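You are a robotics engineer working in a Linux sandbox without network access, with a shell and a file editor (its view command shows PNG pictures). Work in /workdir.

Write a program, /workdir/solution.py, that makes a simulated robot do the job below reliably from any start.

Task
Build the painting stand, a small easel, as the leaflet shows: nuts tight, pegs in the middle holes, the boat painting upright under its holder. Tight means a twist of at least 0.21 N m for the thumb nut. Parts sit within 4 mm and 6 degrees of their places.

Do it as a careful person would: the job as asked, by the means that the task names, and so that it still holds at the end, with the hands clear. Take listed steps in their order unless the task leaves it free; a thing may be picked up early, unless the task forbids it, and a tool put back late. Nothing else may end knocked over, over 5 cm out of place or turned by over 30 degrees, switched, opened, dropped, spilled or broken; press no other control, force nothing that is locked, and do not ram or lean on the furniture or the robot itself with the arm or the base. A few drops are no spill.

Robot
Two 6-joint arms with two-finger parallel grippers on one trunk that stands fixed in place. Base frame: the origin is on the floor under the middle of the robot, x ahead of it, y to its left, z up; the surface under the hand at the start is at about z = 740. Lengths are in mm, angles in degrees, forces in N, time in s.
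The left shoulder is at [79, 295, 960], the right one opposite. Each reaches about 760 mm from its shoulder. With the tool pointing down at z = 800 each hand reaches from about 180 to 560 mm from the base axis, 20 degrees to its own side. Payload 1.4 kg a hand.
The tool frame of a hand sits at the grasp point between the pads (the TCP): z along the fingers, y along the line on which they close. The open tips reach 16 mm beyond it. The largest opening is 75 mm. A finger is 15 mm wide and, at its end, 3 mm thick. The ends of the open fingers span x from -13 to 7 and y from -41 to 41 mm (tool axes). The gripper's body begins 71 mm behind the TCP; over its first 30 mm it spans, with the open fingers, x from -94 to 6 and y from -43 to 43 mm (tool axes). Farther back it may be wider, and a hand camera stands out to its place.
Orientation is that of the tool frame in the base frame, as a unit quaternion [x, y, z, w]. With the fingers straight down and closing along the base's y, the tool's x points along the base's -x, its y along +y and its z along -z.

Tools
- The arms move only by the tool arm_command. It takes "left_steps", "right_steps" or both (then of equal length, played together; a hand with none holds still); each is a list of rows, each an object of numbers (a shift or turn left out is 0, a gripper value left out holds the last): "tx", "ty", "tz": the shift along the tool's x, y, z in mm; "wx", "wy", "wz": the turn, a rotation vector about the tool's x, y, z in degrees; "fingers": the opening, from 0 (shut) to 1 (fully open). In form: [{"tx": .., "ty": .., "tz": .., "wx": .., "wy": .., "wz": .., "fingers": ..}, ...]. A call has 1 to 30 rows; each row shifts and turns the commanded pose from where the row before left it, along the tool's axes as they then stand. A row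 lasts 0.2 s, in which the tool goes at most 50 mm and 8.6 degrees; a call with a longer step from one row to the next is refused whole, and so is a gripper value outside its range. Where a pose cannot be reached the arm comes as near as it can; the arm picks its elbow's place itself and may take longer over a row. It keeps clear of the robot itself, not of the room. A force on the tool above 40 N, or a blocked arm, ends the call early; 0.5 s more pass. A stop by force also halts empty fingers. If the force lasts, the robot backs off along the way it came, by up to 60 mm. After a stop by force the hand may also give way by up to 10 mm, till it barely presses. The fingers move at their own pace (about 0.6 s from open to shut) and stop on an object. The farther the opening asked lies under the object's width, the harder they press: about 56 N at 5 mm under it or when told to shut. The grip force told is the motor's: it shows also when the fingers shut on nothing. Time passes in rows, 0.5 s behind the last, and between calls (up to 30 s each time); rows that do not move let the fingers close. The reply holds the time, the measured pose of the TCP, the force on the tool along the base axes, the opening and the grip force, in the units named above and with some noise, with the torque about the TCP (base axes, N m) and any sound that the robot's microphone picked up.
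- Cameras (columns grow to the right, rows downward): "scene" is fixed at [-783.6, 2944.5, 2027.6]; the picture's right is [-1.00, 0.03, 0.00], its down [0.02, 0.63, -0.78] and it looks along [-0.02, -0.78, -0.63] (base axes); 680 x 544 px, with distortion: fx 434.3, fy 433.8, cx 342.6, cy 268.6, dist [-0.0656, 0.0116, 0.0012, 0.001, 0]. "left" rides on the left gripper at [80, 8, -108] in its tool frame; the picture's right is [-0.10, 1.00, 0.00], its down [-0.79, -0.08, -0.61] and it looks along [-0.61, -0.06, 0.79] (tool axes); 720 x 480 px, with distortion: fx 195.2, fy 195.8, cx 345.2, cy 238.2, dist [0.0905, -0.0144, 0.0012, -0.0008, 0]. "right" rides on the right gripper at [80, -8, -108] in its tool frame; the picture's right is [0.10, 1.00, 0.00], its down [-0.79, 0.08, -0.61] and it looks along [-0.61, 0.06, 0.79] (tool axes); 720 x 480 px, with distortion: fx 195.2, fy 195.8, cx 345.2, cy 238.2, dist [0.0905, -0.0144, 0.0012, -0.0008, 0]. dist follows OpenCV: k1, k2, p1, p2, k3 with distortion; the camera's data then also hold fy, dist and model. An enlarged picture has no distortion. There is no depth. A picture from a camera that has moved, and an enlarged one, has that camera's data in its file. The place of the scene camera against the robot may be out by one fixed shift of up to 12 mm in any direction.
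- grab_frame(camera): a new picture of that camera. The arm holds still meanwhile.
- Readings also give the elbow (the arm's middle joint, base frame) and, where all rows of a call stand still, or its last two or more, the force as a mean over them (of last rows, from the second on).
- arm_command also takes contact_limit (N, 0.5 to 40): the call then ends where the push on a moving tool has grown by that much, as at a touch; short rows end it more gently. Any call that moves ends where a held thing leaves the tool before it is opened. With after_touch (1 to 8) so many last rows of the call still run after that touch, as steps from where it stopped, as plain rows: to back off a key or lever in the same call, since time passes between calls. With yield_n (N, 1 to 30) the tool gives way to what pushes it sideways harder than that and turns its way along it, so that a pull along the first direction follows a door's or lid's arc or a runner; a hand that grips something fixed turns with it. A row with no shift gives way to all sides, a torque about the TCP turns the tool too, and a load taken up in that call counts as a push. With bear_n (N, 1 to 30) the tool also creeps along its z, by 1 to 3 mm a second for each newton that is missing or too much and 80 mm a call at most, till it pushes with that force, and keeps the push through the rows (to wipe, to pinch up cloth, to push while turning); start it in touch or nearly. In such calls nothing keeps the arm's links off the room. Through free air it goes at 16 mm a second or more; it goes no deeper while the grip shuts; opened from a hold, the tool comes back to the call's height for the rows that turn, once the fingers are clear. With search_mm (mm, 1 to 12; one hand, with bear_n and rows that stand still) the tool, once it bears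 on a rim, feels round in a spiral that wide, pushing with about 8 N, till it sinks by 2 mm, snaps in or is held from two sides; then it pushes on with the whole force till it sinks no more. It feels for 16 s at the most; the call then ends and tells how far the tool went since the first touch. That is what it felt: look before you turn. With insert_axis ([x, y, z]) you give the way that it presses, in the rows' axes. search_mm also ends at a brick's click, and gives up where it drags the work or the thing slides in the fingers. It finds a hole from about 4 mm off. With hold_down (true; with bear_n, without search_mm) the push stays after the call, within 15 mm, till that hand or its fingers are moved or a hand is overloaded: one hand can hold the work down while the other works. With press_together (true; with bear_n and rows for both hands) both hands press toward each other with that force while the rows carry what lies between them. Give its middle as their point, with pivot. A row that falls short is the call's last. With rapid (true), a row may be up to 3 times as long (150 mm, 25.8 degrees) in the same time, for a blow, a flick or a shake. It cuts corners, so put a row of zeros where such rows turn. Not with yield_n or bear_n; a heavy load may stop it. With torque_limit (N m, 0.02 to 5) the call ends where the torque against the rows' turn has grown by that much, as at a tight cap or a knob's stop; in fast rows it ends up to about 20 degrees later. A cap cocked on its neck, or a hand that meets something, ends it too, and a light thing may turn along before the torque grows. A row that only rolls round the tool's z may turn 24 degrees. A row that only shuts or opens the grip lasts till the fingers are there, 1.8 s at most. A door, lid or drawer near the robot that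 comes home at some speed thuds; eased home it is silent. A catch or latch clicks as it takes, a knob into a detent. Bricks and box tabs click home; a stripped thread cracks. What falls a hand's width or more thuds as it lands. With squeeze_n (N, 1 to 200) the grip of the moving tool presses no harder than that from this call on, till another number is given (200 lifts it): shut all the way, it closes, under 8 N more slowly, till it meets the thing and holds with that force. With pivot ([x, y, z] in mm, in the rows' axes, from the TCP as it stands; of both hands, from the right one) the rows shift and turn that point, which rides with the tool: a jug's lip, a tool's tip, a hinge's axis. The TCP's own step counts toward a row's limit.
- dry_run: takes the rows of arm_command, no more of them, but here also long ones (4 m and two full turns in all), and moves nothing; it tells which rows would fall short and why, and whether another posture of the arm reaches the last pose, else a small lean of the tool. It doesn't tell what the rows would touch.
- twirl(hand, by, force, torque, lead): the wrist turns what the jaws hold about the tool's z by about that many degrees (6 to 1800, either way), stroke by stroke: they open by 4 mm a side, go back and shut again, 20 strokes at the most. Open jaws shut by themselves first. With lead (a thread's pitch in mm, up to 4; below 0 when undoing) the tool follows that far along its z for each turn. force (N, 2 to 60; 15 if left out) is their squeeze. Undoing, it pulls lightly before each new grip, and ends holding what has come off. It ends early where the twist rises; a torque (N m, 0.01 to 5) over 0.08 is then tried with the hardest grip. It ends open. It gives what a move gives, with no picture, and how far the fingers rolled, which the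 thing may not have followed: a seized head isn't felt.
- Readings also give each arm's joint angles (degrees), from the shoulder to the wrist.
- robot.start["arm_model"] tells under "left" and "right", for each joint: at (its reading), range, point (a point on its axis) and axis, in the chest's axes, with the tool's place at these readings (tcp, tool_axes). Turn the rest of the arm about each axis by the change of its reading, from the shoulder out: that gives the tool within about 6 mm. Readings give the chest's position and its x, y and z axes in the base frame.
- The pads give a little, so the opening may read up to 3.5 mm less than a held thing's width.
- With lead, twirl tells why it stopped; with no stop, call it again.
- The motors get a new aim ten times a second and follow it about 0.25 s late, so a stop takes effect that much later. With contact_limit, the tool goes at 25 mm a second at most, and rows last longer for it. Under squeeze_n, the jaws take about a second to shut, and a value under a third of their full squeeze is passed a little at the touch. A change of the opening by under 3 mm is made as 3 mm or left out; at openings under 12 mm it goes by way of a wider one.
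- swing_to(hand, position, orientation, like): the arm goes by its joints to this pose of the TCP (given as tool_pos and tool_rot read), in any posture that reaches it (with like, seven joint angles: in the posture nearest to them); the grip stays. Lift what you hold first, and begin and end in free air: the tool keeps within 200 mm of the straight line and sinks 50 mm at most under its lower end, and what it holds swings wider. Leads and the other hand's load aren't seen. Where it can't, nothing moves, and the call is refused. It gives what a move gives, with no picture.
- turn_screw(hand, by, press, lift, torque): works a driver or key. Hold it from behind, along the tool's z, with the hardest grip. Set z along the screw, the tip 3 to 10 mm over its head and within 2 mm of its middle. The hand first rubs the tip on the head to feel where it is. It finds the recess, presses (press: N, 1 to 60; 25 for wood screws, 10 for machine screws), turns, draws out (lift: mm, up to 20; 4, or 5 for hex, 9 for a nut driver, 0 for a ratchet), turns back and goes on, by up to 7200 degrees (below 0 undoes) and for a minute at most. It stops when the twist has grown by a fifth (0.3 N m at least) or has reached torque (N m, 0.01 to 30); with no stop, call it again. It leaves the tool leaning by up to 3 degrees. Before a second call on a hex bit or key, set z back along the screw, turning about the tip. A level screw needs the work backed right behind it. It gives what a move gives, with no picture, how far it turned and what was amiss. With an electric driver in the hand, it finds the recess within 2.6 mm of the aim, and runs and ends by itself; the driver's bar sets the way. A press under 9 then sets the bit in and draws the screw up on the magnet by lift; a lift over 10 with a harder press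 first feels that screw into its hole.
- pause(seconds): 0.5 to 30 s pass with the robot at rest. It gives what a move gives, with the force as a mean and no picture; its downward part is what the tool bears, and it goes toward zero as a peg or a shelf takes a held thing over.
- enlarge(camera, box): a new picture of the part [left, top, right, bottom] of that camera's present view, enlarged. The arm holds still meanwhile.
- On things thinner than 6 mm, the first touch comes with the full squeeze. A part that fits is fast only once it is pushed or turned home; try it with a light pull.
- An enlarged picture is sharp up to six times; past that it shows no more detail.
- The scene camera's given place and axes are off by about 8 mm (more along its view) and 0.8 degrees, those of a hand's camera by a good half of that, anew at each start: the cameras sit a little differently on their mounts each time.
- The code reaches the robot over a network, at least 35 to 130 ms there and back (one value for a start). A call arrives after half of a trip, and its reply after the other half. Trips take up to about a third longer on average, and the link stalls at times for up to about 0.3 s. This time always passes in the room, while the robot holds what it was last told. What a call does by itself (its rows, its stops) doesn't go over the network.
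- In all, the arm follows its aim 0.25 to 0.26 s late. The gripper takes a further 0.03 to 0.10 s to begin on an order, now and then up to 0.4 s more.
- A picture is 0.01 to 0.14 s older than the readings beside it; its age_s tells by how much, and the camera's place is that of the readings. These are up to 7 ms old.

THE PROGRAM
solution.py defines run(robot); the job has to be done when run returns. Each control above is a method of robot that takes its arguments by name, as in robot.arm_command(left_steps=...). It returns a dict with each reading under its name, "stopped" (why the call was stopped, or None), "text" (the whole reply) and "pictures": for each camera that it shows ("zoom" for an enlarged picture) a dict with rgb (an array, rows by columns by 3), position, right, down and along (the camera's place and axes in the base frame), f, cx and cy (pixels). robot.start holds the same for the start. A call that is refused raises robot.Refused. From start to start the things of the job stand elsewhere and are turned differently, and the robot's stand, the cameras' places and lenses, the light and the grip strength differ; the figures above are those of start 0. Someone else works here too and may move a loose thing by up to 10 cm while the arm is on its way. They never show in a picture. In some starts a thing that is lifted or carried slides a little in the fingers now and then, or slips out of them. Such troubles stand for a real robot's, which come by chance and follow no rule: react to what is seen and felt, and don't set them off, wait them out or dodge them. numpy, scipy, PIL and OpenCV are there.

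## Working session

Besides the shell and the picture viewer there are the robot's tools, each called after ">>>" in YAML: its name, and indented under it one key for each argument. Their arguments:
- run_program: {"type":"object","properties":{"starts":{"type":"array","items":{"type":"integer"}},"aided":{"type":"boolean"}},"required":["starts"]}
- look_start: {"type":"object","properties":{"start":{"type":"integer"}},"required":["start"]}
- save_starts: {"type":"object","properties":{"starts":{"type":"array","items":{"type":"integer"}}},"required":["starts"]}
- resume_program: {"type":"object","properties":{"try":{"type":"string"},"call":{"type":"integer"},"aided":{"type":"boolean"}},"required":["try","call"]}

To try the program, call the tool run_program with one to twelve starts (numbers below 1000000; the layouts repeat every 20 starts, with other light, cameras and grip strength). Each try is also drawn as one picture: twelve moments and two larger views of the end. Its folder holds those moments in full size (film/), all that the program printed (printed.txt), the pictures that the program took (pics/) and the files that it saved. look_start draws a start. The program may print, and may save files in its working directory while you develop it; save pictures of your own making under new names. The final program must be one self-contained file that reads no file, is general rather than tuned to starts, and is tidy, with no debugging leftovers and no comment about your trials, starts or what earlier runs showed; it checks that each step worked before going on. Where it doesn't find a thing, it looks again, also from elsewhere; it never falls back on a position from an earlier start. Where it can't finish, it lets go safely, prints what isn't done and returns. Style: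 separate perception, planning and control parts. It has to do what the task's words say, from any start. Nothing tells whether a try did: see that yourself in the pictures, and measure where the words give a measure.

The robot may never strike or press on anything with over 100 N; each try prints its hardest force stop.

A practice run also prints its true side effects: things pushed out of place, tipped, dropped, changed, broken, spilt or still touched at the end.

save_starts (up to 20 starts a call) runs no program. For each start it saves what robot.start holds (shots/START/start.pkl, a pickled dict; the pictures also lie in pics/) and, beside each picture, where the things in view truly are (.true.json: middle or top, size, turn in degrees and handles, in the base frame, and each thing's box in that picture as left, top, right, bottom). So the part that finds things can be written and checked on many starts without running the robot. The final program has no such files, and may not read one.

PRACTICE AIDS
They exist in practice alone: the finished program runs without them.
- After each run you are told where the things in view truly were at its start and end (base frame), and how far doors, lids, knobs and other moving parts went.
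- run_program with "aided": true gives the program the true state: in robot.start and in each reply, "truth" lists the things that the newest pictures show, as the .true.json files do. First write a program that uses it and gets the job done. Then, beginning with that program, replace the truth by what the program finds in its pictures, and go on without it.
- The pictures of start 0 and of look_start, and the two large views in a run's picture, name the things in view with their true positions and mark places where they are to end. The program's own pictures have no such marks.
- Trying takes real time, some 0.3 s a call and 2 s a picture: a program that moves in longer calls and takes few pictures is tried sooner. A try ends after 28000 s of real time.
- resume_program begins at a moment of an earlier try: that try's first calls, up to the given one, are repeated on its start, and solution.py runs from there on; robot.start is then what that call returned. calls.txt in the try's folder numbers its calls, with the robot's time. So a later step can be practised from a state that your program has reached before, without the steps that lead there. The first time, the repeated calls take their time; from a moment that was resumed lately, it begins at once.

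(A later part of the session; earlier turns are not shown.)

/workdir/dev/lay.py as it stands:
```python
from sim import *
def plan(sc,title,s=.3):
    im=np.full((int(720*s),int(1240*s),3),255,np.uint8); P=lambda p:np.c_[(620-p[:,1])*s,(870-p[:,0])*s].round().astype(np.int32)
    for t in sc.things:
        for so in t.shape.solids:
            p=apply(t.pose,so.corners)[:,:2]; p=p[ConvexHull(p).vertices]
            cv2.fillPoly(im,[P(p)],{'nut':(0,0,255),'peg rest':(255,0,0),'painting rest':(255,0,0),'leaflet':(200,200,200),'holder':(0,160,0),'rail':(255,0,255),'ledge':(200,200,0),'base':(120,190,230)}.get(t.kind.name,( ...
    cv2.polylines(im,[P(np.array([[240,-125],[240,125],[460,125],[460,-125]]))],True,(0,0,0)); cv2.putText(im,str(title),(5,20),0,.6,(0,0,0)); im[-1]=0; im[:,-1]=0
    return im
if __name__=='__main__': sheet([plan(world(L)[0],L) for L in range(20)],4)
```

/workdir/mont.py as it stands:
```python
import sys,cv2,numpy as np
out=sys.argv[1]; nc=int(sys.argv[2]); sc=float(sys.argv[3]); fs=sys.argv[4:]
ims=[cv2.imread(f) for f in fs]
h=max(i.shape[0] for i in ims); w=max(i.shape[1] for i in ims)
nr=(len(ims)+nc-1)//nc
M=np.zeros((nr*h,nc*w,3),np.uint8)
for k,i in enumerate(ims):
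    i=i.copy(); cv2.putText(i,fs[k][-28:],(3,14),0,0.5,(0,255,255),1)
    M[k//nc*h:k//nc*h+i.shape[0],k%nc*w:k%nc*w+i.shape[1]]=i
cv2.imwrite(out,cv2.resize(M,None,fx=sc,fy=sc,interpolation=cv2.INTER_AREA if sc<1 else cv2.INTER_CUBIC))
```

```bash
cd /workdir && for s in 13 22 25; do echo == $s; awk '/CP base/{f=1} f' runs/043_start$s/log.txt | grep -v '^    \[' | cut -c1-170 | head -40; done
```

```text
== 13
CP base call=49 t=83
[49] take nut right m=3.4 last=False at [ 629. -536.  759.] z=[ 7.  1. -7.] w=28.0 skew=0
  s5 r nut 0.79/102 [ 2.1 -2.1 -2.2  0.1 -0.7  1.5] x4 
  colours 0.06
Trouble: the nut is not where it was
  s6 r base 0.66/681 [-2.2  0.5 -0.6  0.3 -0.1  0.3] x2 
[56] search nut[ 640. -536.  746.]
  s7 r nut 0.53/57 [ 5.  -2.1 -2.4  0.1 -0.3  0.2] x4 
  s8 r nut 0.64/44 [-0.5 -0.7 -0.3 -0.1 -0.2  0.7] x0 
[60] take nut right m=3.3 last=False at [ 629. -539.  759.] z=[ 7.  1. -7.] w=28.0 skew=0
  s9 r nut 0.82/102 [ 1.4  3.1  0.  -0.  -0.5  0.8] x3 
  colours 0.05
Trouble: the nut is not where it was
  s10 r base 0.67/686 [-0.7 -0.1 -0.3  0.1 -0.   0. ] x0 
[68] search nut[ 639. -534.  747.]
  s11 r nut 0.56/59 [ 4.5  5.8 -0.7  0.3 -0.3  0.5] x3 
  s12 r nut 0.64/43 [ 1.9  1.8  0.1  0.1 -0.4  0.5] x2 
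[72] take nut right m=3.6 last=False at [ 627. -537.  759.] z=[ 6. -1. -8.] w=28.0 skew=0
  s13 r nut 0.82/102 [ 2.5  3.2 -0.  -0.3 -0.5  1.5] x3 
  colours 0.36
  s14 r nut* 0.65/86 [ 3.3 -0.5  0.6 -0.5 -1.2  0.2] x1 
  width 27.0
  s15 r nut* 0.60/91 [-2.2  0.1  1.2 -0.4 -1.7  0.1] x2 
  s16 r nut 0.77/105 [ 4.6 -2.   1.5 -0.2 -0.4 -1.8] x3 
  colours 0.59
CP gather call=92 t=159
[92] take upright left m=8.7 last=True at [435. 155. 760.] z=[ 0.  5. -9.] w=24.0 skew=0
  s17 l upright 0.20/179 [-1.  -1.8 -4.7 -0.3 -0.7  0. ] upright 0.20/179 [-1.1 -2.  -4.9 -0.1 -0.8  0. ] x-1 NO
Trouble: the upright is not where it was
  s18 r base 0.66/679 [ 1.1  0.3 -0.2  0.  -0.1 -0. ] x0 
[100] search upright[436. 164. 749.]
  s19 l upright 0.66/218 [ 3.5 -0.6 -1.2 -0.3  4.3  0.5] x3 
  s20 l upright 0.69/224 [-0.5  0.4 -1.1 -0.2 -0.2  1.1] x3 
  s21 l upright 0.65/125 [-0.6  0.6 -0.2  0.   0.   0.1] x0 
[108] take upright left m=8.3 last=True at [441. 240. 760.] z=[ 0.  5. -9.] w=24.0 skew=0
  s22 l upright 0.61/174 [ 0.1  1.   1.  -0.2  0.  -0. ] x1 
  s23 l upright* 0.74/111 [-0.1  0.5 -3.5 -1.1  0.7 -0.3] x2 
  width 23.4
  s24 l upright* 0.44/113 [ 0.1  2.  -0.1 -1.   0.   0.1] x1 
  s25 l base 0.71/180 [-0.2  1.9 -1.3  0.2  0.8  0.5] upright* 0.53/134 [-0.1 -0.4 -0.3  0.5  0.   0.3] x4 
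== 22
CP base call=49 t=81
[49] take nut right m=3.3 last=False at [665. -41. 759.] z=[ 6.  4. -7.] w=28.0 skew=0
  s5 r nut 0.84/114 [ 1.9 -4.4 -3.9  0.1 -0.2 -1.1] x8 
  colours 0.25
Trouble: the nut is not where it was
  s6 l base 0.70/597 [ 0.5 -0.4 -0.1  0.1 -0.3 -0.2] x1 
[56] search nut[675. -40. 746.]
  s7 r nut 0.55/46 [ 3.3 -4.2  1.1 -0.2 -0.8  0.6] x3 
  s8 r nut 0.61/43 [ 0.2 -1.5  0.9  0.3 -0.3 -0.4] x1 
[62] take nut right m=3.4 last=False at [665. -41. 759.] z=[ 6.  4. -7.] w=28.0 skew=0
  s9 r nut 0.86/107 [ 1.3 -1.7 -2.5  0.2 -0.3 -1.2] x4 
  colours 0.09
Trouble: the nut is not where it was
  s10 l base 0.71/604 [ 0.3  0.5 -0.   0.   0.   0. ] x0 
[70] search nut[675. -38. 746.]
  s11 r nut 0.53/46 [ 2.6 -5.2  1.3 -0.2 -0.8  0.5] x5 
  s12 r nut 0.63/43 [-0.1  0.5  1.3  0.4 -0.3 -0.2] x1 
[76] take nut right m=3.4 last=False at [665. -41. 759.] z=[ 6.  4. -7.] w=28.0 skew=0
  s13 r nut 0.86/104 [ 0.9 -0.8 -2.3  0.2 -0.2 -1. ] x3 
  colours 0.10
Trouble: the nut is not where it was
  s14 l base 0.71/604 [-0.3  0.1  0.1 -0.   0.   0. ] x0 
[84] search nut[674. -38. 746.]
  s15 r nut 0.52/46 [-0.2  6.1  0.   0.  -0.6  0.4] x4 
  s16 r nut 0.62/43 [-1.4 -0.1  0.8  0.4 -0.1 -0.6] x1 
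[90] take nut right m=3.3 last=False at [665. -42. 759.] z=[ 6.  4. -7.] w=28.0 skew=0
  s17 r nut 0.85/106 [ 1.3 -1.2 -2.3  0.2 -0.2 -1.3] x4 
  colours 0.12
Trouble: the nut is not where it was
  s18 l base 0.70/596 [ 0.3 -0.9 -0.1  0.  -0.1 -0.1] x0 
[98] search nut[675. -39. 746.]
  s19 r nut 0.67/64 [ 2.4  5.4 -2.1  0.  -0.3 -0.7] x5 
  s20 r nut 0.61/43 [-1.6  0.   0.4  0.4 -0.  -0.4] x1 
[103] take nut right m=3.2 last=False at [666. -42. 759.] z=[ 6.  4. -7.] w=28.0 skew=0
  s21 r nut 0.87/104 [ 0.  -1.8 -1.2  0.1 -0.3 -0.9] x2 
  colours 0.11
Trouble: the nut is not where it was
  s22 l base 0.71/604 [ 0.   0.6 -0.1 -0.   0.1  0. ] x0 
[111] search nut[675. -39. 746.]
  s23 r nut 0.56/46 [ 2.3 -4.9  1.2 -0.3 -0.8  0.8] x4 
== 25
CP base call=49 t=84
  s5 r painting 0.77/198 [-0.7  1.8  0.4  0.2 -0.2 -0.1] x1 
[52] take painting left m=7.1 last=False at [627. -38. 911.] z=[  0. -10.   0.] w=16.0 skew=0
  s6 l painting 0.38/93 [ 3.9  1.4 -2.4 -0.6  0.1 -0.6] x4 
  s7 l painting* 0.38/150 [ 1.8 -0.3 -0.8 -0.6 -2.  -0.5] x3 
  width 15.6
  s8 l painting* 0.42/150 [-0.4 -0.  -1.1 -0.1 -2.  -0.1] x1 
Trouble: the left hand cannot reach there
[67] put_away
  s9 l painting* 0.63/85 [-6.5  1.  -4.3  0.8  3.5 -0.1] x5 
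  s10 l painting 0.57/160 [ 2.  -1.6 -1.8  0.4  0.2  0.9] x2 
  s11 l base 0.68/679 [ 2.2  0.2  0.4  0.2 -0.1 -0.2] x1 
[81] take nut right m=3.1 last=False at [649.   2. 759.] z=[ 6.  4. -7.] w=28.0 skew=0
  s12 r nut 0.67/97 [ 5.4  4.4 -1.3  0.4 -0.5 -1. ] x5 
  colours 0.07
Trouble: the nut is not where it was
  s13 l base 0.68/671 [ 0.6 -0.1 -0.   0.1  0.1 -0.1] x0 
[89] search nut[660.   9. 747.]
  s14 l nut 0.47/66 [ 1.7 -1.1 -0.4 -0.8  0.1 -0.1] nut 0.48/62 [ 1.4 -8.5 -3.5 -3.1  0.8  8.1] x-1 NO
  s15 l nut 0.60/43 [ 0.9 -3.4  0.6 -0.5 -0.2  0.6] x1 
[93] take nut right m=2.7 last=False at [652.   5. 759.] z=[ 6.  4. -7.] w=28.0 skew=0
  s16 r nut 0.73/110 [-0.1 -0.8 -0.3  0.3 -0.3 -1.1] x1 
  colours 0.04
Trouble: the nut is not where it was
  s17 l base 0.69/682 [ 0.  -0.2 -0.1 -0.   0.   0. ] x0 
[102] search nut[660.   9. 747.]
  s18 l nut 0.47/67 [ 1.  -1.4 -0.2 -0.7  0.3 -1. ] nut 0.51/63 [ 1.  -8.5 -3.3 -2.6  0.4 -2.4] x-1 NO
  s19 l nut 0.60/43 [ 1.1 -5.2  0.  -0.5 -0.2  0.7] x2 
[106] take nut right m=2.6 last=False at [652.   6. 759.] z=[ 6.  4. -7.] w=28.0 skew=0
  s20 r nut 0.73/105 [ 0.4 -4.  -0.3  0.2 -0.3 -2.1] x2 
  colours 0.05
Trouble: the nut is not where it was
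  s21 l base 0.68/677 [-0.4  0.2  0.   0.   0.   0. ] x0 
[115] search nut[661.   8. 747.]
  s22 l nut 0.44/64 [ 1.6  0.3 -1.  -0.8  0.3 -2.2] nut 0.50/62 [ 0.9 -2.8 -2.4 -2.4  0.4 -2.6] x-1 NO
  s23 l nut 0.62/44 [ 1.   1.5 -0.4 -0.4 -0.1  0.2] x0 
[119] take nut right m=2.6 last=False at [652.   5. 759.] z=[ 6.  4. -7.] w=28.0 skew=0
  s24 r nut 0.72/104 [-0.3  0.3 -0.3  0.3 -0.4 -0.8] x1 
  colours 0.03
Trouble: the nut is not where it was
```

View /workdir/start0/pics/000_scene.png

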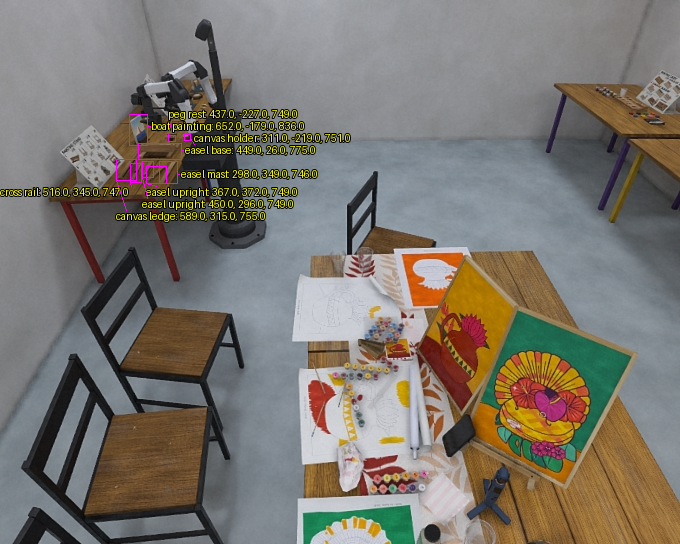

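```bash
cd /workdir && python3 mont.py v/a.png 3 0.6 runs/043_start22/s5.jpg runs/043_start25/s12.jpg runs/043_start13/s5.jpg && cat src/46_find.py && sed -n 1,75p src/40_view.py
```

```text
# =============================================================================
# Perception: finding parts anywhere on the table
# =============================================================================

def materials(view, bodies):
    """How likely each pixel is to show each material, judged against the table's colour;
    "open" is where these (shape, pose) bodies do not hide the view."""
    tones = cv2.GaussianBlur(view.tones, (0, 0), 1.0)
    coarse = tones[2::4, 2::4]
    pixels = np.dstack(np.meshgrid(np.arange(coarse.shape[1]), np.arange(coarse.shape[0]))) * 4 + 2
    hidden = np.isfinite(trace(bodies, view.pose[:3, 3], view.rays(pixels))[0]).reshape(coarse.shape[:2])
    yellow = coarse[..., 1] + coarse[..., 2] / 2
    table = np.median(coarse[yellow > np.percentile(yellow, 92) - 0.4], axis=0)
    odds = {}
    for name in ("wood", "dark", "brass", "table", "paper", "sea"):
        miss = (tones - table - np.subtract(TONES[name], TONES["table"]).astype(np.float32)) / SPREAD_OF_TONES
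        odds[name] = (1 + (miss * miss).sum(2) / 4) ** -4
    total = sum(odds.values())
    shown = ~ndimage.binary_dilation(hidden, iterations=2)
    odds["timber"] = odds["wood"] + odds["dark"]
    return {"open": cv2.resize(shown.astype(np.float32), tuple(view.size)), **{name: odds[name] / total for name in odds}}


def signature(shape, rest):
    """Groups of probes (material, height, points, inside) that tell a resting part from above."""
    corners = apply(rest, shape.corners)[:, :2]
    middle, half = (corners.max(0) + corners.min(0)) / 2, np.ptp(corners, axis=0) / 2
    grid = middle + np.dstack(np.meshgrid(*(np.arange(-(h // 2) - 6, h // 2 + 7) * 2 for h in half), indexing="ij"))
    eye = np.r_[middle, 1e5]
    share, solid, _ = shape.cast(apply(inv(rest), eye), (np.c_[grid.reshape(-1, 2), np.zeros(grid.size // 2)] - eye) @ rest[:3, :3])
    hit = np.isfinite(share).reshape(grid.shape[:2])
    height = np.where(hit, 1e5 * (1 - share.reshape(hit.shape)), 0)
    tone = np.array([body.tone for body in shape.solids], object)[solid].reshape(hit.shape)
    pale = "timber" if (tone[hit] == "dark").any() else "brass" if (tone[hit] == "brass").any() else "wood"
    apart, nearest = ndimage.distance_transform_edt(~hit, 2, return_indices=True)
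    level = np.round(height[tuple(nearest)] / 5) * 5
    inner = hit & (tone != "steel") & (ndimage.maximum_filter(height, 3) - ndimage.minimum_filter(height, 3) < 6)
    zone = np.trunc((grid - middle) / (half - np.minimum(12, half / 2.5))).clip(-1, 1)
    zone = np.where(half > 20, zone, zone * ~hit[..., None])
    groups = {}
    for cell in zip(*np.nonzero(inner | (np.abs(apart - 7) < 1.5))):
        material = "dark" if hit[cell] and tone[cell] == "dark" else pale
        if hit[cell] or np.abs(zone[cell]).sum() < 2 or half.min() > 20:
            groups.setdefault((material, level[cell], bool(hit[cell]), *zone[cell]), []).append(grid[cell])
    return [(material, z, np.array(points)[np.linspace(0, len(points) - 1, 2 + min(len(points) // 30, 4)).astype(int)], inside)
            for (material, z, inside, *_), points in groups.items() if len(points) > 3]


def agreement(probes, shares):
    """One score from how well each group of probes is borne out; the worst groups count most."""
    lacks = [[1 / (0.1 + share) for probe, share in zip(probes, shares) if probe[3] == inside] for inside in (True, False)]
    return math.prod(len(lack) / sum(lack) - 0.1 for lack in lacks)


class Chart:
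    """What some views show of each material at any height, laid out over the table."""

    PITCH = 3.0

    def __init__(self, views, low=(90, -660), high=(930, 720), unseen=0.3):
        self.views, self.low, self.unseen = views, np.array(low, float), unseen
        for view in views:
            view.refresh()
        self.grid = np.dstack(np.meshgrid(*(np.arange(a, b, self.PITCH) for a, b in zip(low, high)), indexing="ij"))
        self.levels, self.layers = {}, {}

    def level(self, view, z):
        """The pixels in which a view shows the cells at this height, and how well."""
        if (view, z) not in self.levels:
            points = np.dstack([self.grid, np.full(self.grid.shape[:2], TABLE + z)])
            pixels = view.project(points).astype(np.float32)
            rays = view.pose[:3, 3] - points
            weight = 400 ** 2 * np.maximum(rays[..., 2], 60) / np.linalg.norm(rays, axis=2) ** 3
            self.levels[view, z] = pixels, cv2.remap(view.materials["open"], pixels, None, cv2.INTER_LINEAR) * weight
        return self.levels[view, z]

    def layer(self, material, z, inside=True):
        """How likely each cell is to hold this material at that height or, not inside, to be clear of it."""
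        if (material, z, inside) not in self.layers:
            total, weights = self.unseen * 0.03, 0.03
            for view in self.views:
                pixels, weight = self.level(view, z)
                seen = cv2.remap(view.materials[material], pixels, None, cv2.INTER_LINEAR)
                if not inside:
                    below, known = self.level(view, 0)
                    seen = 1 - np.minimum(seen, cv2.remap(view.materials[material], below, None, cv2.INTER_LINEAR) + (known == 0))
                total, weights = total + seen * weight, weights + weight
            self.layers[material, z, inside] = (total / weights).astype(np.float32)
        return self.layers[material, z, inside]

    def score(self, probes, spot):
        """How well a signature is borne out at one pose on the table."""
        return agreement(probes, [
            ndimage.map_coordinates(self.layer(material, z, inside), ((points @ spot[:2, :2].T + spot[:2, 3] - self.low) / self.PITCH).T,
                                    order=1, mode="nearest").mean() for material, z, points, inside in probes])

    def candidates(self, probes, period=360, count=25):
        """The best places for a signature, best first: (score, pose on the table)."""
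        radius = max(np.linalg.norm(points, axis=1).max() for _, _, points, _ in probes)
        pad, (rows, cols) = int(radius / self.PITCH) + 2, self.grid.shape[:2]
        layers = [np.pad(self.layer(material, z, inside), pad, constant_values=0.3) for material, z, _, inside in probes]
        yaws = np.linspace(0, period, math.ceil(period / np.clip(600 / radius, 4, 15)), endpoint=False)
        scores = np.zeros((len(yaws), rows, cols), np.float32)
        for score, yaw in zip(scores, yaws):
            groups = [np.round(points @ turn(Z, yaw)[:2, :2].T / self.PITCH).astype(int) + pad for _, _, points, _ in probes]
            score[:] = agreement(probes, [sum(layer[i:i + rows, j:j + cols] for i, j in cells) / len(cells)
                                          for layer, cells in zip(layers, groups)])
        found = []
        for _ in range(count):
            k, i, j = np.unravel_index(scores.argmax(), scores.shape)
            found.append((float(scores[k, i, j]), shift(*self.grid[i, j], TABLE) @ turn(Z, yaws[k])))
            n = int(np.clip(radius / 3, 15, 33) / self.PITCH)
            scores[np.abs(wrap(yaws - yaws[k], period)) < 45, max(i - n, 0):i + n + 1, max(j - n, 0):j + n + 1] = 0
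        return found


# =============================================================================
# Perception: pictures, and fitting the parts' edges to them
# =============================================================================

# How each material shows: log brightness, yellowness and warmth, against pale wood.
TONES = {"wood": (0, 0, 0), "dark": (-1.1, -0.15, -0.1), "brass": (0, 0.7, 0.7),
         "steel": (-0.4, 0, -0.45), "canvas": (0.1, 0, -0.7), "robot": (-1.3, 0, -0.55),
         "table": (-0.3, 0.28, 0.45), "room": (0, 0, -0.5), "paper": (0.2, 0, -0.45), "sea": (-0.4, -0.1, -1.6)}
CONTRAST = np.array([0.22, 0.07, 0.16])
SPREAD_OF_TONES = np.array([0.35, 0.11, 0.2], np.float32)


class View:
    """One picture with its lens; pose is the camera's (x right, y down, z along)."""

    def __init__(self, picture, pose):
        self.rgb, self.pose = picture["rgb"], pose
        self.f = np.array([picture["f"], picture.get("fy", picture["f"])], float)
        self.centre = np.array([picture["cx"], picture["cy"]], float)
        self.dist = np.array(picture.get("dist", np.zeros(5)), float)
        self.size = np.array(self.rgb.shape[1::-1])
        soft = cv2.GaussianBlur(self.rgb.astype(np.float32), (0, 0), 0.8)
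        r, g, b = np.log(soft + 8).transpose(2, 0, 1)
        self.tones = np.dstack([(r + 2 * g + b) / 4, 2 * g - r - b, r - b])

    def project(self, points):
        """Pixels of points given in the base frame; far outside for what the lens cannot see."""
        local = apply(inv(self.pose), points)
        depth = np.maximum(local[..., 2], 1e-3)
        x, y = local[..., 0] / depth, local[..., 1] / depth
        k1, k2, p1, p2, k3 = self.dist
        r2 = np.minimum(x * x + y * y, 4.0)
        gain = 1 + r2 * (k1 + r2 * (k2 + r2 * k3))
        u = x * gain + 2 * p1 * x * y + p2 * (r2 + 2 * x * x)
        v = y * gain + p1 * (r2 + 2 * y * y) + 2 * p2 * x * y
        return np.clip(np.stack([u, v], -1) * self.f + self.centre, -1e4, 1e4)

    def rays(self, pixels):
        lens = np.array([[self.f[0], 0, self.centre[0]], [0, self.f[1], self.centre[1]], [0, 0, 1]])
        flat = cv2.undistortPoints(np.reshape(pixels, (-1, 1, 2)).astype(float), lens, self.dist)[:, 0]
        return np.c_[flat, np.ones(len(flat))] @ self.pose[:3, :3].T

    def shows(self, pixels, border=3):
        return ((pixels > border) & (pixels < self.size - 1 - border)).all(-1)

    def sample(self, pixels):
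        pixels = pixels.astype(np.float32)
        return cv2.remap(self.tones, pixels[..., 0], pixels[..., 1], cv2.INTER_LINEAR,
                         borderMode=cv2.BORDER_REPLICATE)


def trace(bodies, eye, rays):
    """What rays meet first among (shape, pose) bodies: (share of the ray, tone, material)."""
    with np.errstate(divide="ignore", invalid="ignore"):
        ground = eye + rays * ((TABLE - eye[2]) / rays[:, 2])[:, None]
    on_table = (rays[:, 2] < 0) & (ground[:, 0] > 100) & (ground[:, 0] < 900)
    material = np.where(on_table, "table", "room").astype(object)
    nearest, shade = np.full(len(rays), np.inf), np.zeros(len(rays))
    for shape, pose in bodies:
        share, solid, normal = shape.cast(apply(inv(pose), eye), rays @ pose[:3, :3])
        hit = share < nearest
        nearest[hit] = share[hit]
        material[hit] = [shape.solids[i].tone for i in solid[hit]]
        shade[hit] = 0.5 * (normal[hit] @ pose[2, :3] - 1)
    tone = np.array([TONES[name] for name in material], float).reshape(-1, 3)
    return nearest, tone + np.outer(shade, [1, 0, -0.15]), material


class Outline:
    """Points on the edges of a part that a view should show, with the step of tone due there."""

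    def __init__(self, view, shape, pose, others=(), spacing=7.0):
        self.view = view
```

View /workdir/v/a.png

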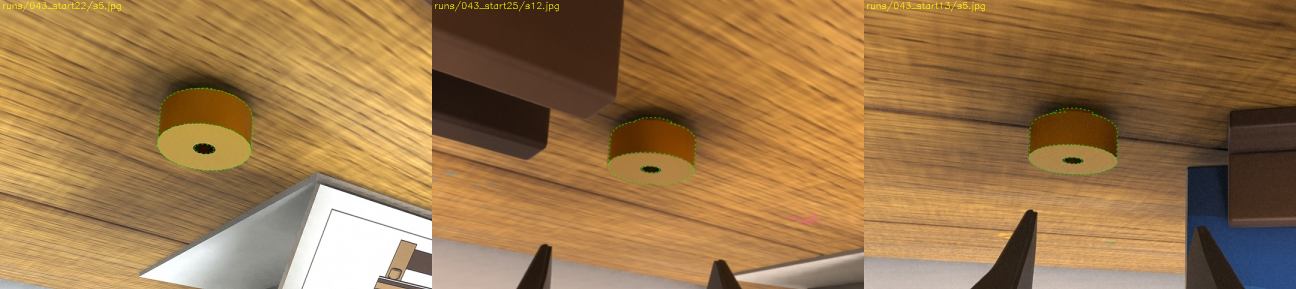

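```bash
cd /workdir && for s in 13 29; do echo == $s; awk '/CP right peg/{f=1} f' runs/043_start$s/log.txt | grep -v '^    \[' | cut -c1-150 | head -14; done; cat dev/sim.py dev/p2.py; cat src/30_arm.py | sed -n 1,91p
```

```text
== 13
CP right peg call=737 t=1344
[737] drag ledge[625. 168. 754.]
  s113 l ledge 0.42/350 [-0.1  1.1  1.   0.1  0.5  0.2] x1 
  s114 l ledge 0.10/332 [-9.1  6.2 -1.8 -0.   0.5 -0.1] ledge 0.11/318 [-16.6   6.3  -0.5   0.2   0.7  -0.2] x-1 NO
Trouble: the ledge is not where it was
  s115 r base 0.54/987 [ 2.5 -2.1 -1.1 -0.4  0.1  0. ] x2 
[759] search ledge[582. 193. 755.]
  s116 l ledge 0.44/447 [ 3.8  3.3  3.9 -0.4 -0.1  0.5] x13 
  s117 l ledge 0.40/440 [-1.  -0.8 -3.2 -0.2  0.2  0.2] ledge 0.40/442 [-1.2 -1.7 -3.7 -0.4  0.3 -0. ] x-1 NO
[764] drag ledge[579. 172. 762.]
  s118 l ledge 0.48/405 [ 1.3  2.7 -4.3  0.3  0.3  0.4] x8 
  colours 0.19
Trouble: the ledge is not where it was
  s119 r base 0.54/985 [-0.1 -0.3  0.1 -0.1  0.  -0. ] x0 
== 29
CP right peg call=888 t=1502
[888] drag ledge[635. 259. 755.]
  s121 l ledge 0.44/239 [-2.1  1.  -2.3 -0.2 -0.1  0.5] x2 
  s122 l ledge 0.11/218 [4.5 3.4 0.  0.1 0.  1.7] ledge 0.11/218 [ 5.   3.5 -0.3  0.2  0.1  1.7] x-1 NO
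Trouble: the ledge is not where it was
  s123 r base 0.52/704 [ 2.  -1.8  1.  -0.2  0.7 -0.3] x4 
[910] search ledge[586. 261. 754.]
  s124 l ledge 0.63/515 [-0.1  1.2  0.7 -0.1 -0.1 -0.4] x1 
  s125 l ledge 0.73/283 [-0.5 -0.1  0.6 -0.  -0.1 -0. ] x1 
[915] take ledge left m=3.8 last=True at [553. 229. 778.] z=[ -1.  -2. -10.] w=5.0 skew=0
  s126 l ledge 0.49/262 [-1.5  0.  -0.2 -0.   0.   0.1] x0 
  s127 l ledge* 0.51/174 [ 1.3  0.  -0.7 -0.1 -0.1 -0.3] x0 
  width 4.2
  s128 l ledge* 0.47/150 [ 0.7 -0.5  0.9 -1.6  0.3  0.2] x1 
from util import *
import lib
class FH(Arm):
    def __init__(s,n):
        super().__init__(SIDE[n],shift(80,8*SIDE[n],-108)@frame((-.1*SIDE[n],1,0),(-.61,-.06*SIDE[n],.79))); s.name=n; s.load=None; s.bound=(); s.width=75; s.q=joints(s.side,tool_pose((270,s.side*400,1000),s.side*15,0))
def world(L):
    H=[FH('left'),FH('right')]; H[0].other,H[1].other=H[1],H[0]
    sc=Scene(H); tr=truth(L)
    def add(k,T): sc.add(Thing(KINDS[k],T,doubt(1,1)))
    for n,k in (('easel base','base'),('easel upright','upright'),('easel mast','mast'),('cross rail','rail'),('canvas ledge','ledge'),('canvas holder','holder'),('boat painting','painting'),('thumb nut','nut'),('peg rest','peg rest'),('leaflet','leaflet')):
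        for t in tr.get(n,[]):
            T=shift(*t['centre'][:2],TABLE)@turn(Z,t['yaw']+(180 if k in('upright','mast') else 0))
            add(k,T@KINDS[k].rests[0])
            if k=='painting': add('painting rest',T)
            if k=='peg rest':
                for R in RACKED: add('peg',T@R)
    return sc,H
if __name__=='__main__':
  site=shift(400,-20,TABLE)@turn(Z,-90)
  for L in map(int,sys.argv[1:]):
    sc,H=world(L); e=sc.named('base')[0]; e.place.pose=site; o=''; t0=time.time()
    for name,seat in SEATS.items():
        best=None
        for t in sc.named(seat.kind.name):
            r=Router(sc,H,t); f=r.first(); m=r.direct(seat.goal(site),f)
            if best is None or m.merit>best[0].merit: best=m,t,max(v.max() for v in f.values())
        m,t,fm=best
        o+=f" {name.replace('left ','l').replace('right ','r')[:4]}:"+(f"{m.hand.name[0]}{m.merit:.0f}" if np.isfinite(m.merit) else 'HOP' if np.isfinite(fm) else 'NOGRASP')
        sc.things.remove(t); e.shape=e.shape.joined(t.shape,seat.pose)
    print(L,round(time.time()-t0),o,flush=True)
from sim import *
from lay import plan
for L in map(int,sys.argv[1:]):
    sc,H=world(L); e=sc.named('base')[0]; t0=time.time()
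    if L==5: sc.add(Thing(KINDS['nut'],shift(666,8,TABLE),doubt(1,1)))
    sc.table_rim=np.array([[-1,0,130.],[1,0,-880],[0,1,-700],[0,-1,-700]])
    def do(things,goal):
        o=''
        for k in range(5):
            m=next_move(sc,H,things,goal)
            if not np.isfinite(m.merit):
                t=things[0]; d=drags(sc,H,t)
                if d is None: return o+'FAIL',t,None
                t.place.pose=shift(*d[2])@t.pose; o+=f'DRAG{d[2][:2].round()}'; continue
            sk=gap(m.pick,m.tool)[1]
            o+=f"{m.hand.name[0]}{m.merit:.0f}"+(f'@{sk:.0f}' if sk>1 else '')
            m.thing.place.pose=m.pose
            if m.last: return o,m.thing,m
            o+='>'; things=[m.thing]
        return o+'FAIL',things[0],None
    S,me=building_sites(sc,H); s=S[0]; o=''
    for t in sc.things:
        if t is not e and beside(s,t)<CLEAR:
            m=move_aside(sc,H,t,s); o+=f'[{t.kind.name}:{m.merit:.0f}]'
            if m.pose is not None: t.place.pose=m.pose
    r,_,m=do([e],Goal(s)); o+=r
    fr=[(seat.kind.shape,e.pose@seat.pose) for seat in SEATS.values()]
    for t in [t for t in sc.things if t.kind.name in ('nut','holder')]:
        ea=Router(sc,H,t,fr).ease()
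        if ea<4:
            o+=f' <{t.kind.name} {ea:.1f}'
            if ea<.5:
                m=move_aside(sc,H,t,e.pose); o+=f':{m.merit:.0f}'
                if not np.isfinite(m.merit):
                    p=sc.named('painting')[0]; m=move_aside(sc,H,p,e.pose); p.place.pose=m.pose; o+=f' P{m.merit:.0f}@{gap(m.pick,m.tool)[1]:.0f}{p.middle.round()}{heading(p.pose[:3,0]):.0f}'
                    m=move_aside(sc,H,t,e.pose); o+=f':{m.merit:.0f}'
                if np.isfinite(m.merit): t.place.pose=m.pose; o+=str(t.middle.round())
            o+='>'
    for name,seat in SEATS.items():
        r,t,m=do(sc.named(seat.kind.name),seat.goal(e.pose))
        o+=f" {seat.kind.name[:3]}:"+r
        sc.things.remove(t); e.shape=e.shape.joined(t.shape,seat.pose)
    print(L,round(time.time()-t0),o,flush=True)


# =============================================================================
# The robot's build
# =============================================================================

SIDE = {"left": 1, "right": -1}
LIMITS = np.array([[-148, -88, 26, -88, 2, -118], [173, 118, 175, 88, 178, 118]], float)
UPPER_ARM, FOREARM, WRIST, HAND = 264.0, (245.0, 60.0), 74.0, (44.0, 166.3)
REACHES = np.array([8.0, 8, 7, 4.5, 4, 3])        # mm that the hand moves for a degree of each joint
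WIDEST = 75.0
PAD = np.array([-1.0, 0.0, 8.0])                 # the middle of the pads, in the tool frame
TRUNK = Shape([box((-300, 162), (-440, 440), (790, 859), "robot"), box((-80, 60), (-60, 60), (859, 1800), "robot"),
               *(box((15, 108), (y - 45, y + 45), (859, 1000), "robot") for y in (-300, 300))])

# Balls (x, y, z, radius) that cover the upper arm, forearm, wrist, palm, gripper and one finger.
LINK_BALLS = [np.array(balls, float) for balls in (
    [(0, 0, 150, 48), (0, 0, 210, 48), (0, 0, 264, 54)],
    [(x, 0, 60, 44) for x in (35, 90, 140, 190)] + [(245, 0, 60, 50)],
    [(0, 0, -35, 40), (50, 0, -25, 40), (62, 0, -74, 42)],
    [(0, 0, 0, 40)],
    [(x, y, -82, 22) for x in (-78, -55, -33, -10) for y in (-27, 0, 27)]
    + [(-44, 0, -110, 35), (-44, 0, -138, 35), (10, 0, -124, 22), (45, 0, -124, 24), (86, 0, -121, 30)])]
ARM_BALLS, BODY_BALLS = 8, sum(map(len, LINK_BALLS))
FINGER_BALLS = np.array([
    (5.5, 1.2, 14.5, 1.5), (1, 1.2, 14.5, 1.5), (-4, 1.2, 14.5, 1.5), (5, 2, 7, 2), (-3, 2, 7, 2), (-10, 2, 7, 2),
    (4, 2.5, -2, 3), (-7, 2.5, -2, 3), (-17, 2.5, -2, 3), (3, 4, -12, 4), (-11, 4, -12, 4), (-25, 4, -13, 4),
    (0, 7, -25, 7), (-20, 7, -25, 7), (-40, 7, -27, 7), (-4, 11, -41, 11), (-30, 11, -41, 11), (-57, 11, -43, 11),
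    (-7, 15, -57, 15), (-32, 15, -57, 15), (-57, 15, -57, 15), (-83, 15, -58, 14)])


def tool_pose(position, yaw=0.0, pitch=0.0, roll=0.0):
    """A hand that points down, raised by pitch toward the heading yaw, and rolled."""
    return shift(*position) @ turn(Z, yaw) @ turn(Y, -np.asarray(pitch)) @ DOWN @ turn(Z, roll)


def links(side, q):
    """The frames of shoulder, elbow, wrist, palm and TCP at these six joint angles."""
    q = np.moveaxis(q, -1, 0)
    shoulder = shift(60, 300 * side, 960) @ turn(Z, -side * q[0]) @ shift(20) @ turn(Y, q[1])
    elbow = shoulder @ shift(z=UPPER_ARM) @ turn(Y, q[2] - 90)
    wrist = elbow @ shift(FOREARM[0], 0, FOREARM[1]) @ turn(Y, q[3] - 90)
    palm = wrist @ shift(z=-WRIST) @ turn(X, side * (q[4] - 90))
    return shoulder, elbow, wrist, palm, palm @ turn(Z, side * q[5]) @ (shift(-HAND[0], 0, -HAND[1]) @ DOWN)


def joints(side, tool):
    """The joint angles, elbow up, that give this pose of the TCP; beyond reach the elbow is straight."""
    palm = apply(tool, (-HAND[0], 0, -HAND[1])) - (60, 300 * side, 960)
    yaw = np.arctan2(palm[..., 1], palm[..., 0])
    turned = turn(Z, -np.degrees(yaw)) @ tool
    pitch = np.arctan2(turned[..., 0, 2], -turned[..., 2, 2])
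    sway = np.arcsin(np.clip(turned[..., 1, 2], -1, 1))
    far = np.hypot(palm[..., 0], palm[..., 1]) - 20 - WRIST * np.sin(pitch)
    high = palm[..., 2] + WRIST * np.cos(pitch)
    a, b = UPPER_ARM, math.hypot(*FOREARM)
    c = np.clip(np.hypot(far, high), 30, a + b - 1e-6)
    lift = np.arctan2(far, high) - np.arccos((a * a + c * c - b * b) / (2 * a * c))
    bend = np.pi - np.arccos((a * a + b * b - c * c) / (2 * a * b)) + math.atan2(FOREARM[1], FOREARM[0])
    roll = np.arctan2(turned[..., 1, 0], turned[..., 1, 1])
    return np.degrees(np.stack([-side * yaw, lift, bend, np.pi - pitch - lift - bend,
                                np.pi / 2 + side * sway, -side * roll], -1))


def leeway(q):
    """Degrees between a posture and the nearest joint limit or the stretched elbow."""
    return np.minimum(q - LIMITS[0], LIMITS[1] - q).min(-1)


def reachable(q):
    """The nearest posture that keeps within the joints' limits."""
    return np.clip(q, LIMITS[0] + 1, LIMITS[1] - 1)


def balls(frames, opening, load=np.zeros((0, 3))):
    """Centres and radii of balls that cover an arm and the points of its load (tool frame)."""
    tool, sets = frames[-1], list(zip(frames, LINK_BALLS))
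    sets += [(tool @ shift(y=s * np.asarray(opening) / 2), FINGER_BALLS * (1, s, 1, 1)) for s in (-1, 1)]
    sets.append((tool, np.c_[load, np.zeros(len(load))]))
    return np.concatenate([apply(T, own[:, :3]) for T, own in sets], -2), np.concatenate([own[:, 3] for _, own in sets])


@functools.lru_cache(maxsize=None)
def gripper(opening):
    """The shapes of the two fingers and of the gripper's body, in the tool frame."""
    sections = [(16, -5, 0, 2.1), (-9.5, -24.5, 0, 6), (-48, -75, 2.6, 21.2)]
    rims = [[(x, opening / 2 + y, z) for x in (back, 7) for y in (inner, outer)] for z, back, inner, outer in sections]
    fingers = [Solid(np.array(a + b) * (1, s, 1), "robot") for a, b in zip(rims, rims[1:]) for s in (-1, 1)]
    slides = [box((-95, 9), (s * opening / 2, s * (opening / 2 + 29)), (-66, -45), "robot") for s in (-1, 1)]
    return Shape(fingers), Shape([*slides, box((-94, 9), (-45, 45), (-88, -66), "robot"),
                                  box((-74, -14), (-30, 30), (-200, -88), "robot")])
```

```bash
cd /workdir && cat src/60_plan.py
```

```text
# =============================================================================
# Planning: free postures, paths and viewpoints
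# =============================================================================

NO_LOAD = np.zeros((0, 3))
MARGIN = 20.0


def load_points(hand):
    return apply(hand.load.place.pose, hand.load.shape.points) if hand.load else NO_LOAD


def raised(tool, mm):
    return shift(z=mm) @ tool


def backed(tool, mm):
    """The tool drawn back, half along itself and half upward."""
    way = Z - tool[..., :3, 2]
    return shift(*np.moveaxis(way * mm / np.linalg.norm(way, axis=-1, keepdims=True), -1, 0)) @ tool


class Space:
    """The room that one hand has among some (shape, pose) bodies; the other arm counts if told,
    both where it is and where it is bound for."""

    def __init__(self, hand, bodies, load=NO_LOAD, other=True):
        self.hand, self.load = hand, load
        self.bodies = [(shape, inv(pose)) for shape, pose in bodies]
        centres, radii = balls(hand.other.frames(np.array([hand.other.q, *hand.other.bound])), hand.other.width)
        self.other = (np.vstack(centres), np.tile(radii, len(centres))) if other else None

    def room(self, q, opening):
        """The clearance in mm of each posture; the trunk and the joints' limits count as obstacles."""
        q = np.reshape(q, (-1, 6))
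        room = 5 * (leeway(q) - 1)
        for part in np.array_split(np.flatnonzero(room > -30), len(q) // 300 + 1):
            if len(part):
                room[part] = np.minimum(room[part], self.gaps(q[part], np.broadcast_to(opening, len(q))[part]))
        return room

    def gaps(self, q, opening):
        centres, radii = balls(self.hand.frames(q), opening, self.load)
        wide = radii + np.where(radii > 20, 3, 0)
        gaps = centres[..., 2] - TABLE
        for shape, back in self.bodies:
            gaps = np.minimum(gaps, shape.distance(apply(back, centres), wide + MARGIN + 15))
        gaps = [gaps - wide]
        read = balls(links(self.hand.side, q), opening, self.load)[0][:, ARM_BALLS:]
        gaps.append(4 * (TRUNK.distance(read, radii[ARM_BALLS:] + 10) - radii[ARM_BALLS:]))
        if len(self.load):
            gaps.append(apart(centres[:, -len(self.load):], 0, centres[:, :ARM_BALLS], radii[:ARM_BALLS]))
        if self.other:
            gaps.append(apart(centres, np.where(radii > 0, radii + 20, 0), *self.other))
        return np.hstack(gaps).min(1)

    def allows(self, tools, opening):
        """The least clearance along each list of true tool poses."""
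        q = self.hand.solve(tools)
        room = (5 * (leeway(q) - 1)).min(0)
        for postures in q:
            alive = room > 0
            room[alive] = np.minimum(room[alive], self.room(postures[alive], np.broadcast_to(opening, len(room))[alive]))
        return room

    def path(self, start, goal, opening, rng):
        """Postures to go by, or None. The margin tapers off toward ends that have less."""
        ends = self.hand.tool(np.array([start, goal]))
        least = self.room([start, goal], opening) - 1.5

        def free(q, margin):
            away = np.linalg.norm(self.hand.tool(q)[:, None, :3] - ends[:, :3], axis=2) @ (50, 0, 50, 1)
            return self.room(q, opening) >= np.minimum(margin, (least + 0.006 * margin * away).min(1))

        for margin in (MARGIN, MARGIN / 2):
            route = connect(start, goal, functools.partial(free, margin=margin), rng)
            if route is not None:
                return route
        return None

    def viewpoints(self, points, toward=Z, distance=230.0, blinds=(), unlike=()):
        """Postures from which the hand's camera sees these points past the (shape, pose) blinds,
        best first: from about this way and distance, and from other ways than those in unlike."""
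        hand, middle = self.hand, points.mean(0)
        yaw, pitch, roll, far, dip = (a.ravel() for a in np.meshgrid(
            np.arange(-90, 91, 12), np.arange(-12, 85, 12), (-80, -40, 0, 40, 80), distance * np.array([0.85, 1.1, 1.45, 1.9]), (8, 20)))
        turned = tool_pose((0, 0, 0), yaw, pitch, roll)
        rays = (turned @ turn(Y, -dip))[:, :3, 2]
        eyes = middle - rays * far[:, None]
        q = hand.solve(shift(*(eyes - apply(turned, hand.mount()[:3, 3])).T) @ turned)
        merit = -rays @ unit(toward) - np.abs(np.log(far / distance)) - np.abs(q - hand.q) @ REACHES / 6000 - np.abs(roll) / 800
        for way in unlike:
            merit -= 5 * np.clip(-rays @ way - 0.72, 0, 1)
        order = np.flatnonzero(leeway(q) > 5)
        order = order[np.argsort(-merit[order])]
        clear = (k for part in np.array_split(order, len(order) // 400 + 1) for k in part[self.room(q[part], hand.width) > MARGIN])
        order = np.array(list(itertools.islice(clear, 100)), int)
        for k in order:
            sights = points - eyes[k]
            free = (1 - trace(blinds, eyes[k], sights)[0]) * np.linalg.norm(sights, axis=1) < 4
            if self.other:
                lines = eyes[k] + sights[:, None] * np.linspace(0.2, 0.9, 8)[:, None]
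                free &= apart(lines, 0, self.other[0][:BODY_BALLS], self.other[1][:BODY_BALLS]).min(1) > -5
            merit[k] += 2.5 * free.mean()
        return q[order[np.argsort(-merit[order])]]


def passable(a, b, free):
    count = int(np.abs(b - a) @ REACHES / 12) + 3
    way = np.linspace(a, b, count)[1:-1]
    return free(way[count // 16::count // 8 + 1]).all() and free(way).all()


def connect(start, goal, free, rng, rounds=120):
    """Grow branches of free postures from both ends till two of them meet; then cut the corners."""
    trees, fresh = ([[start]], [[goal]]), [[start]]
    for k in range(rounds):
        here, there = trees[k % 2], trees[1 - k % 2]
        tips = np.array([branch[-1] for branch in there])
        lengths = np.abs(np.array([branch[-1] for branch in fresh or here])[:, None] - tips) @ REACHES
        for i in np.argsort(lengths.min(1))[:3]:
            route = (fresh or here)[i] + there[lengths[i].argmin()][::-1]
            if passable((fresh or here)[i][-1], tips[lengths[i].argmin()], free):
                return shortened(route[::-1] if k % 2 else route, free)
        aims = start + rng.uniform(-0.1, 1.1, (24, 1)) * (goal - start)
        aims += (rng.normal(size=(24, 6)) * (22, 22, 22, 25, 20, 25) - (0, 14, 0, 0, 0, 0)) * rng.uniform(0.3, 2, (24, 1))
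        stems = np.linalg.norm((aims[:, None] - tips) * REACHES, axis=2).argmin(1)
        ways = aims - tips[stems]
        ways *= 12 / (np.abs(ways) @ REACHES)[:, None]
        shoots = tips[stems, None] + ways[:, None] * np.arange(1, 17)[:, None]
        grown = np.cumprod(free(shoots.reshape(-1, 6)).reshape(len(aims), -1), axis=1).sum(1)
        fresh = [there[stem] + [shoot[n * 3 // 4]] for stem, shoot, n in zip(stems, shoots, grown) if n > 1]
        there.extend(fresh)
    return None


def shortened(route, free):
    """The postures of a route after its first, without those that can be left out."""
    if len(route) == 1:
        return []
    k = next((k for k in range(len(route) - 1, 1, -1) if passable(route[0], route[k], free)), 1)
    return [route[k], *shortened(route[k:], free)]


def apart(centres, radii, others, their_radii):
    """How far each ball stays from the nearest of the others."""
    squares = ((centres ** 2).sum(-1)[..., None] + (others ** 2).sum(-1)[..., None, :]
               - 2 * centres @ np.swapaxes(others, -1, -2))
    return (np.sqrt(np.maximum(squares, 0)) - their_radii).min(-1) - radii
```

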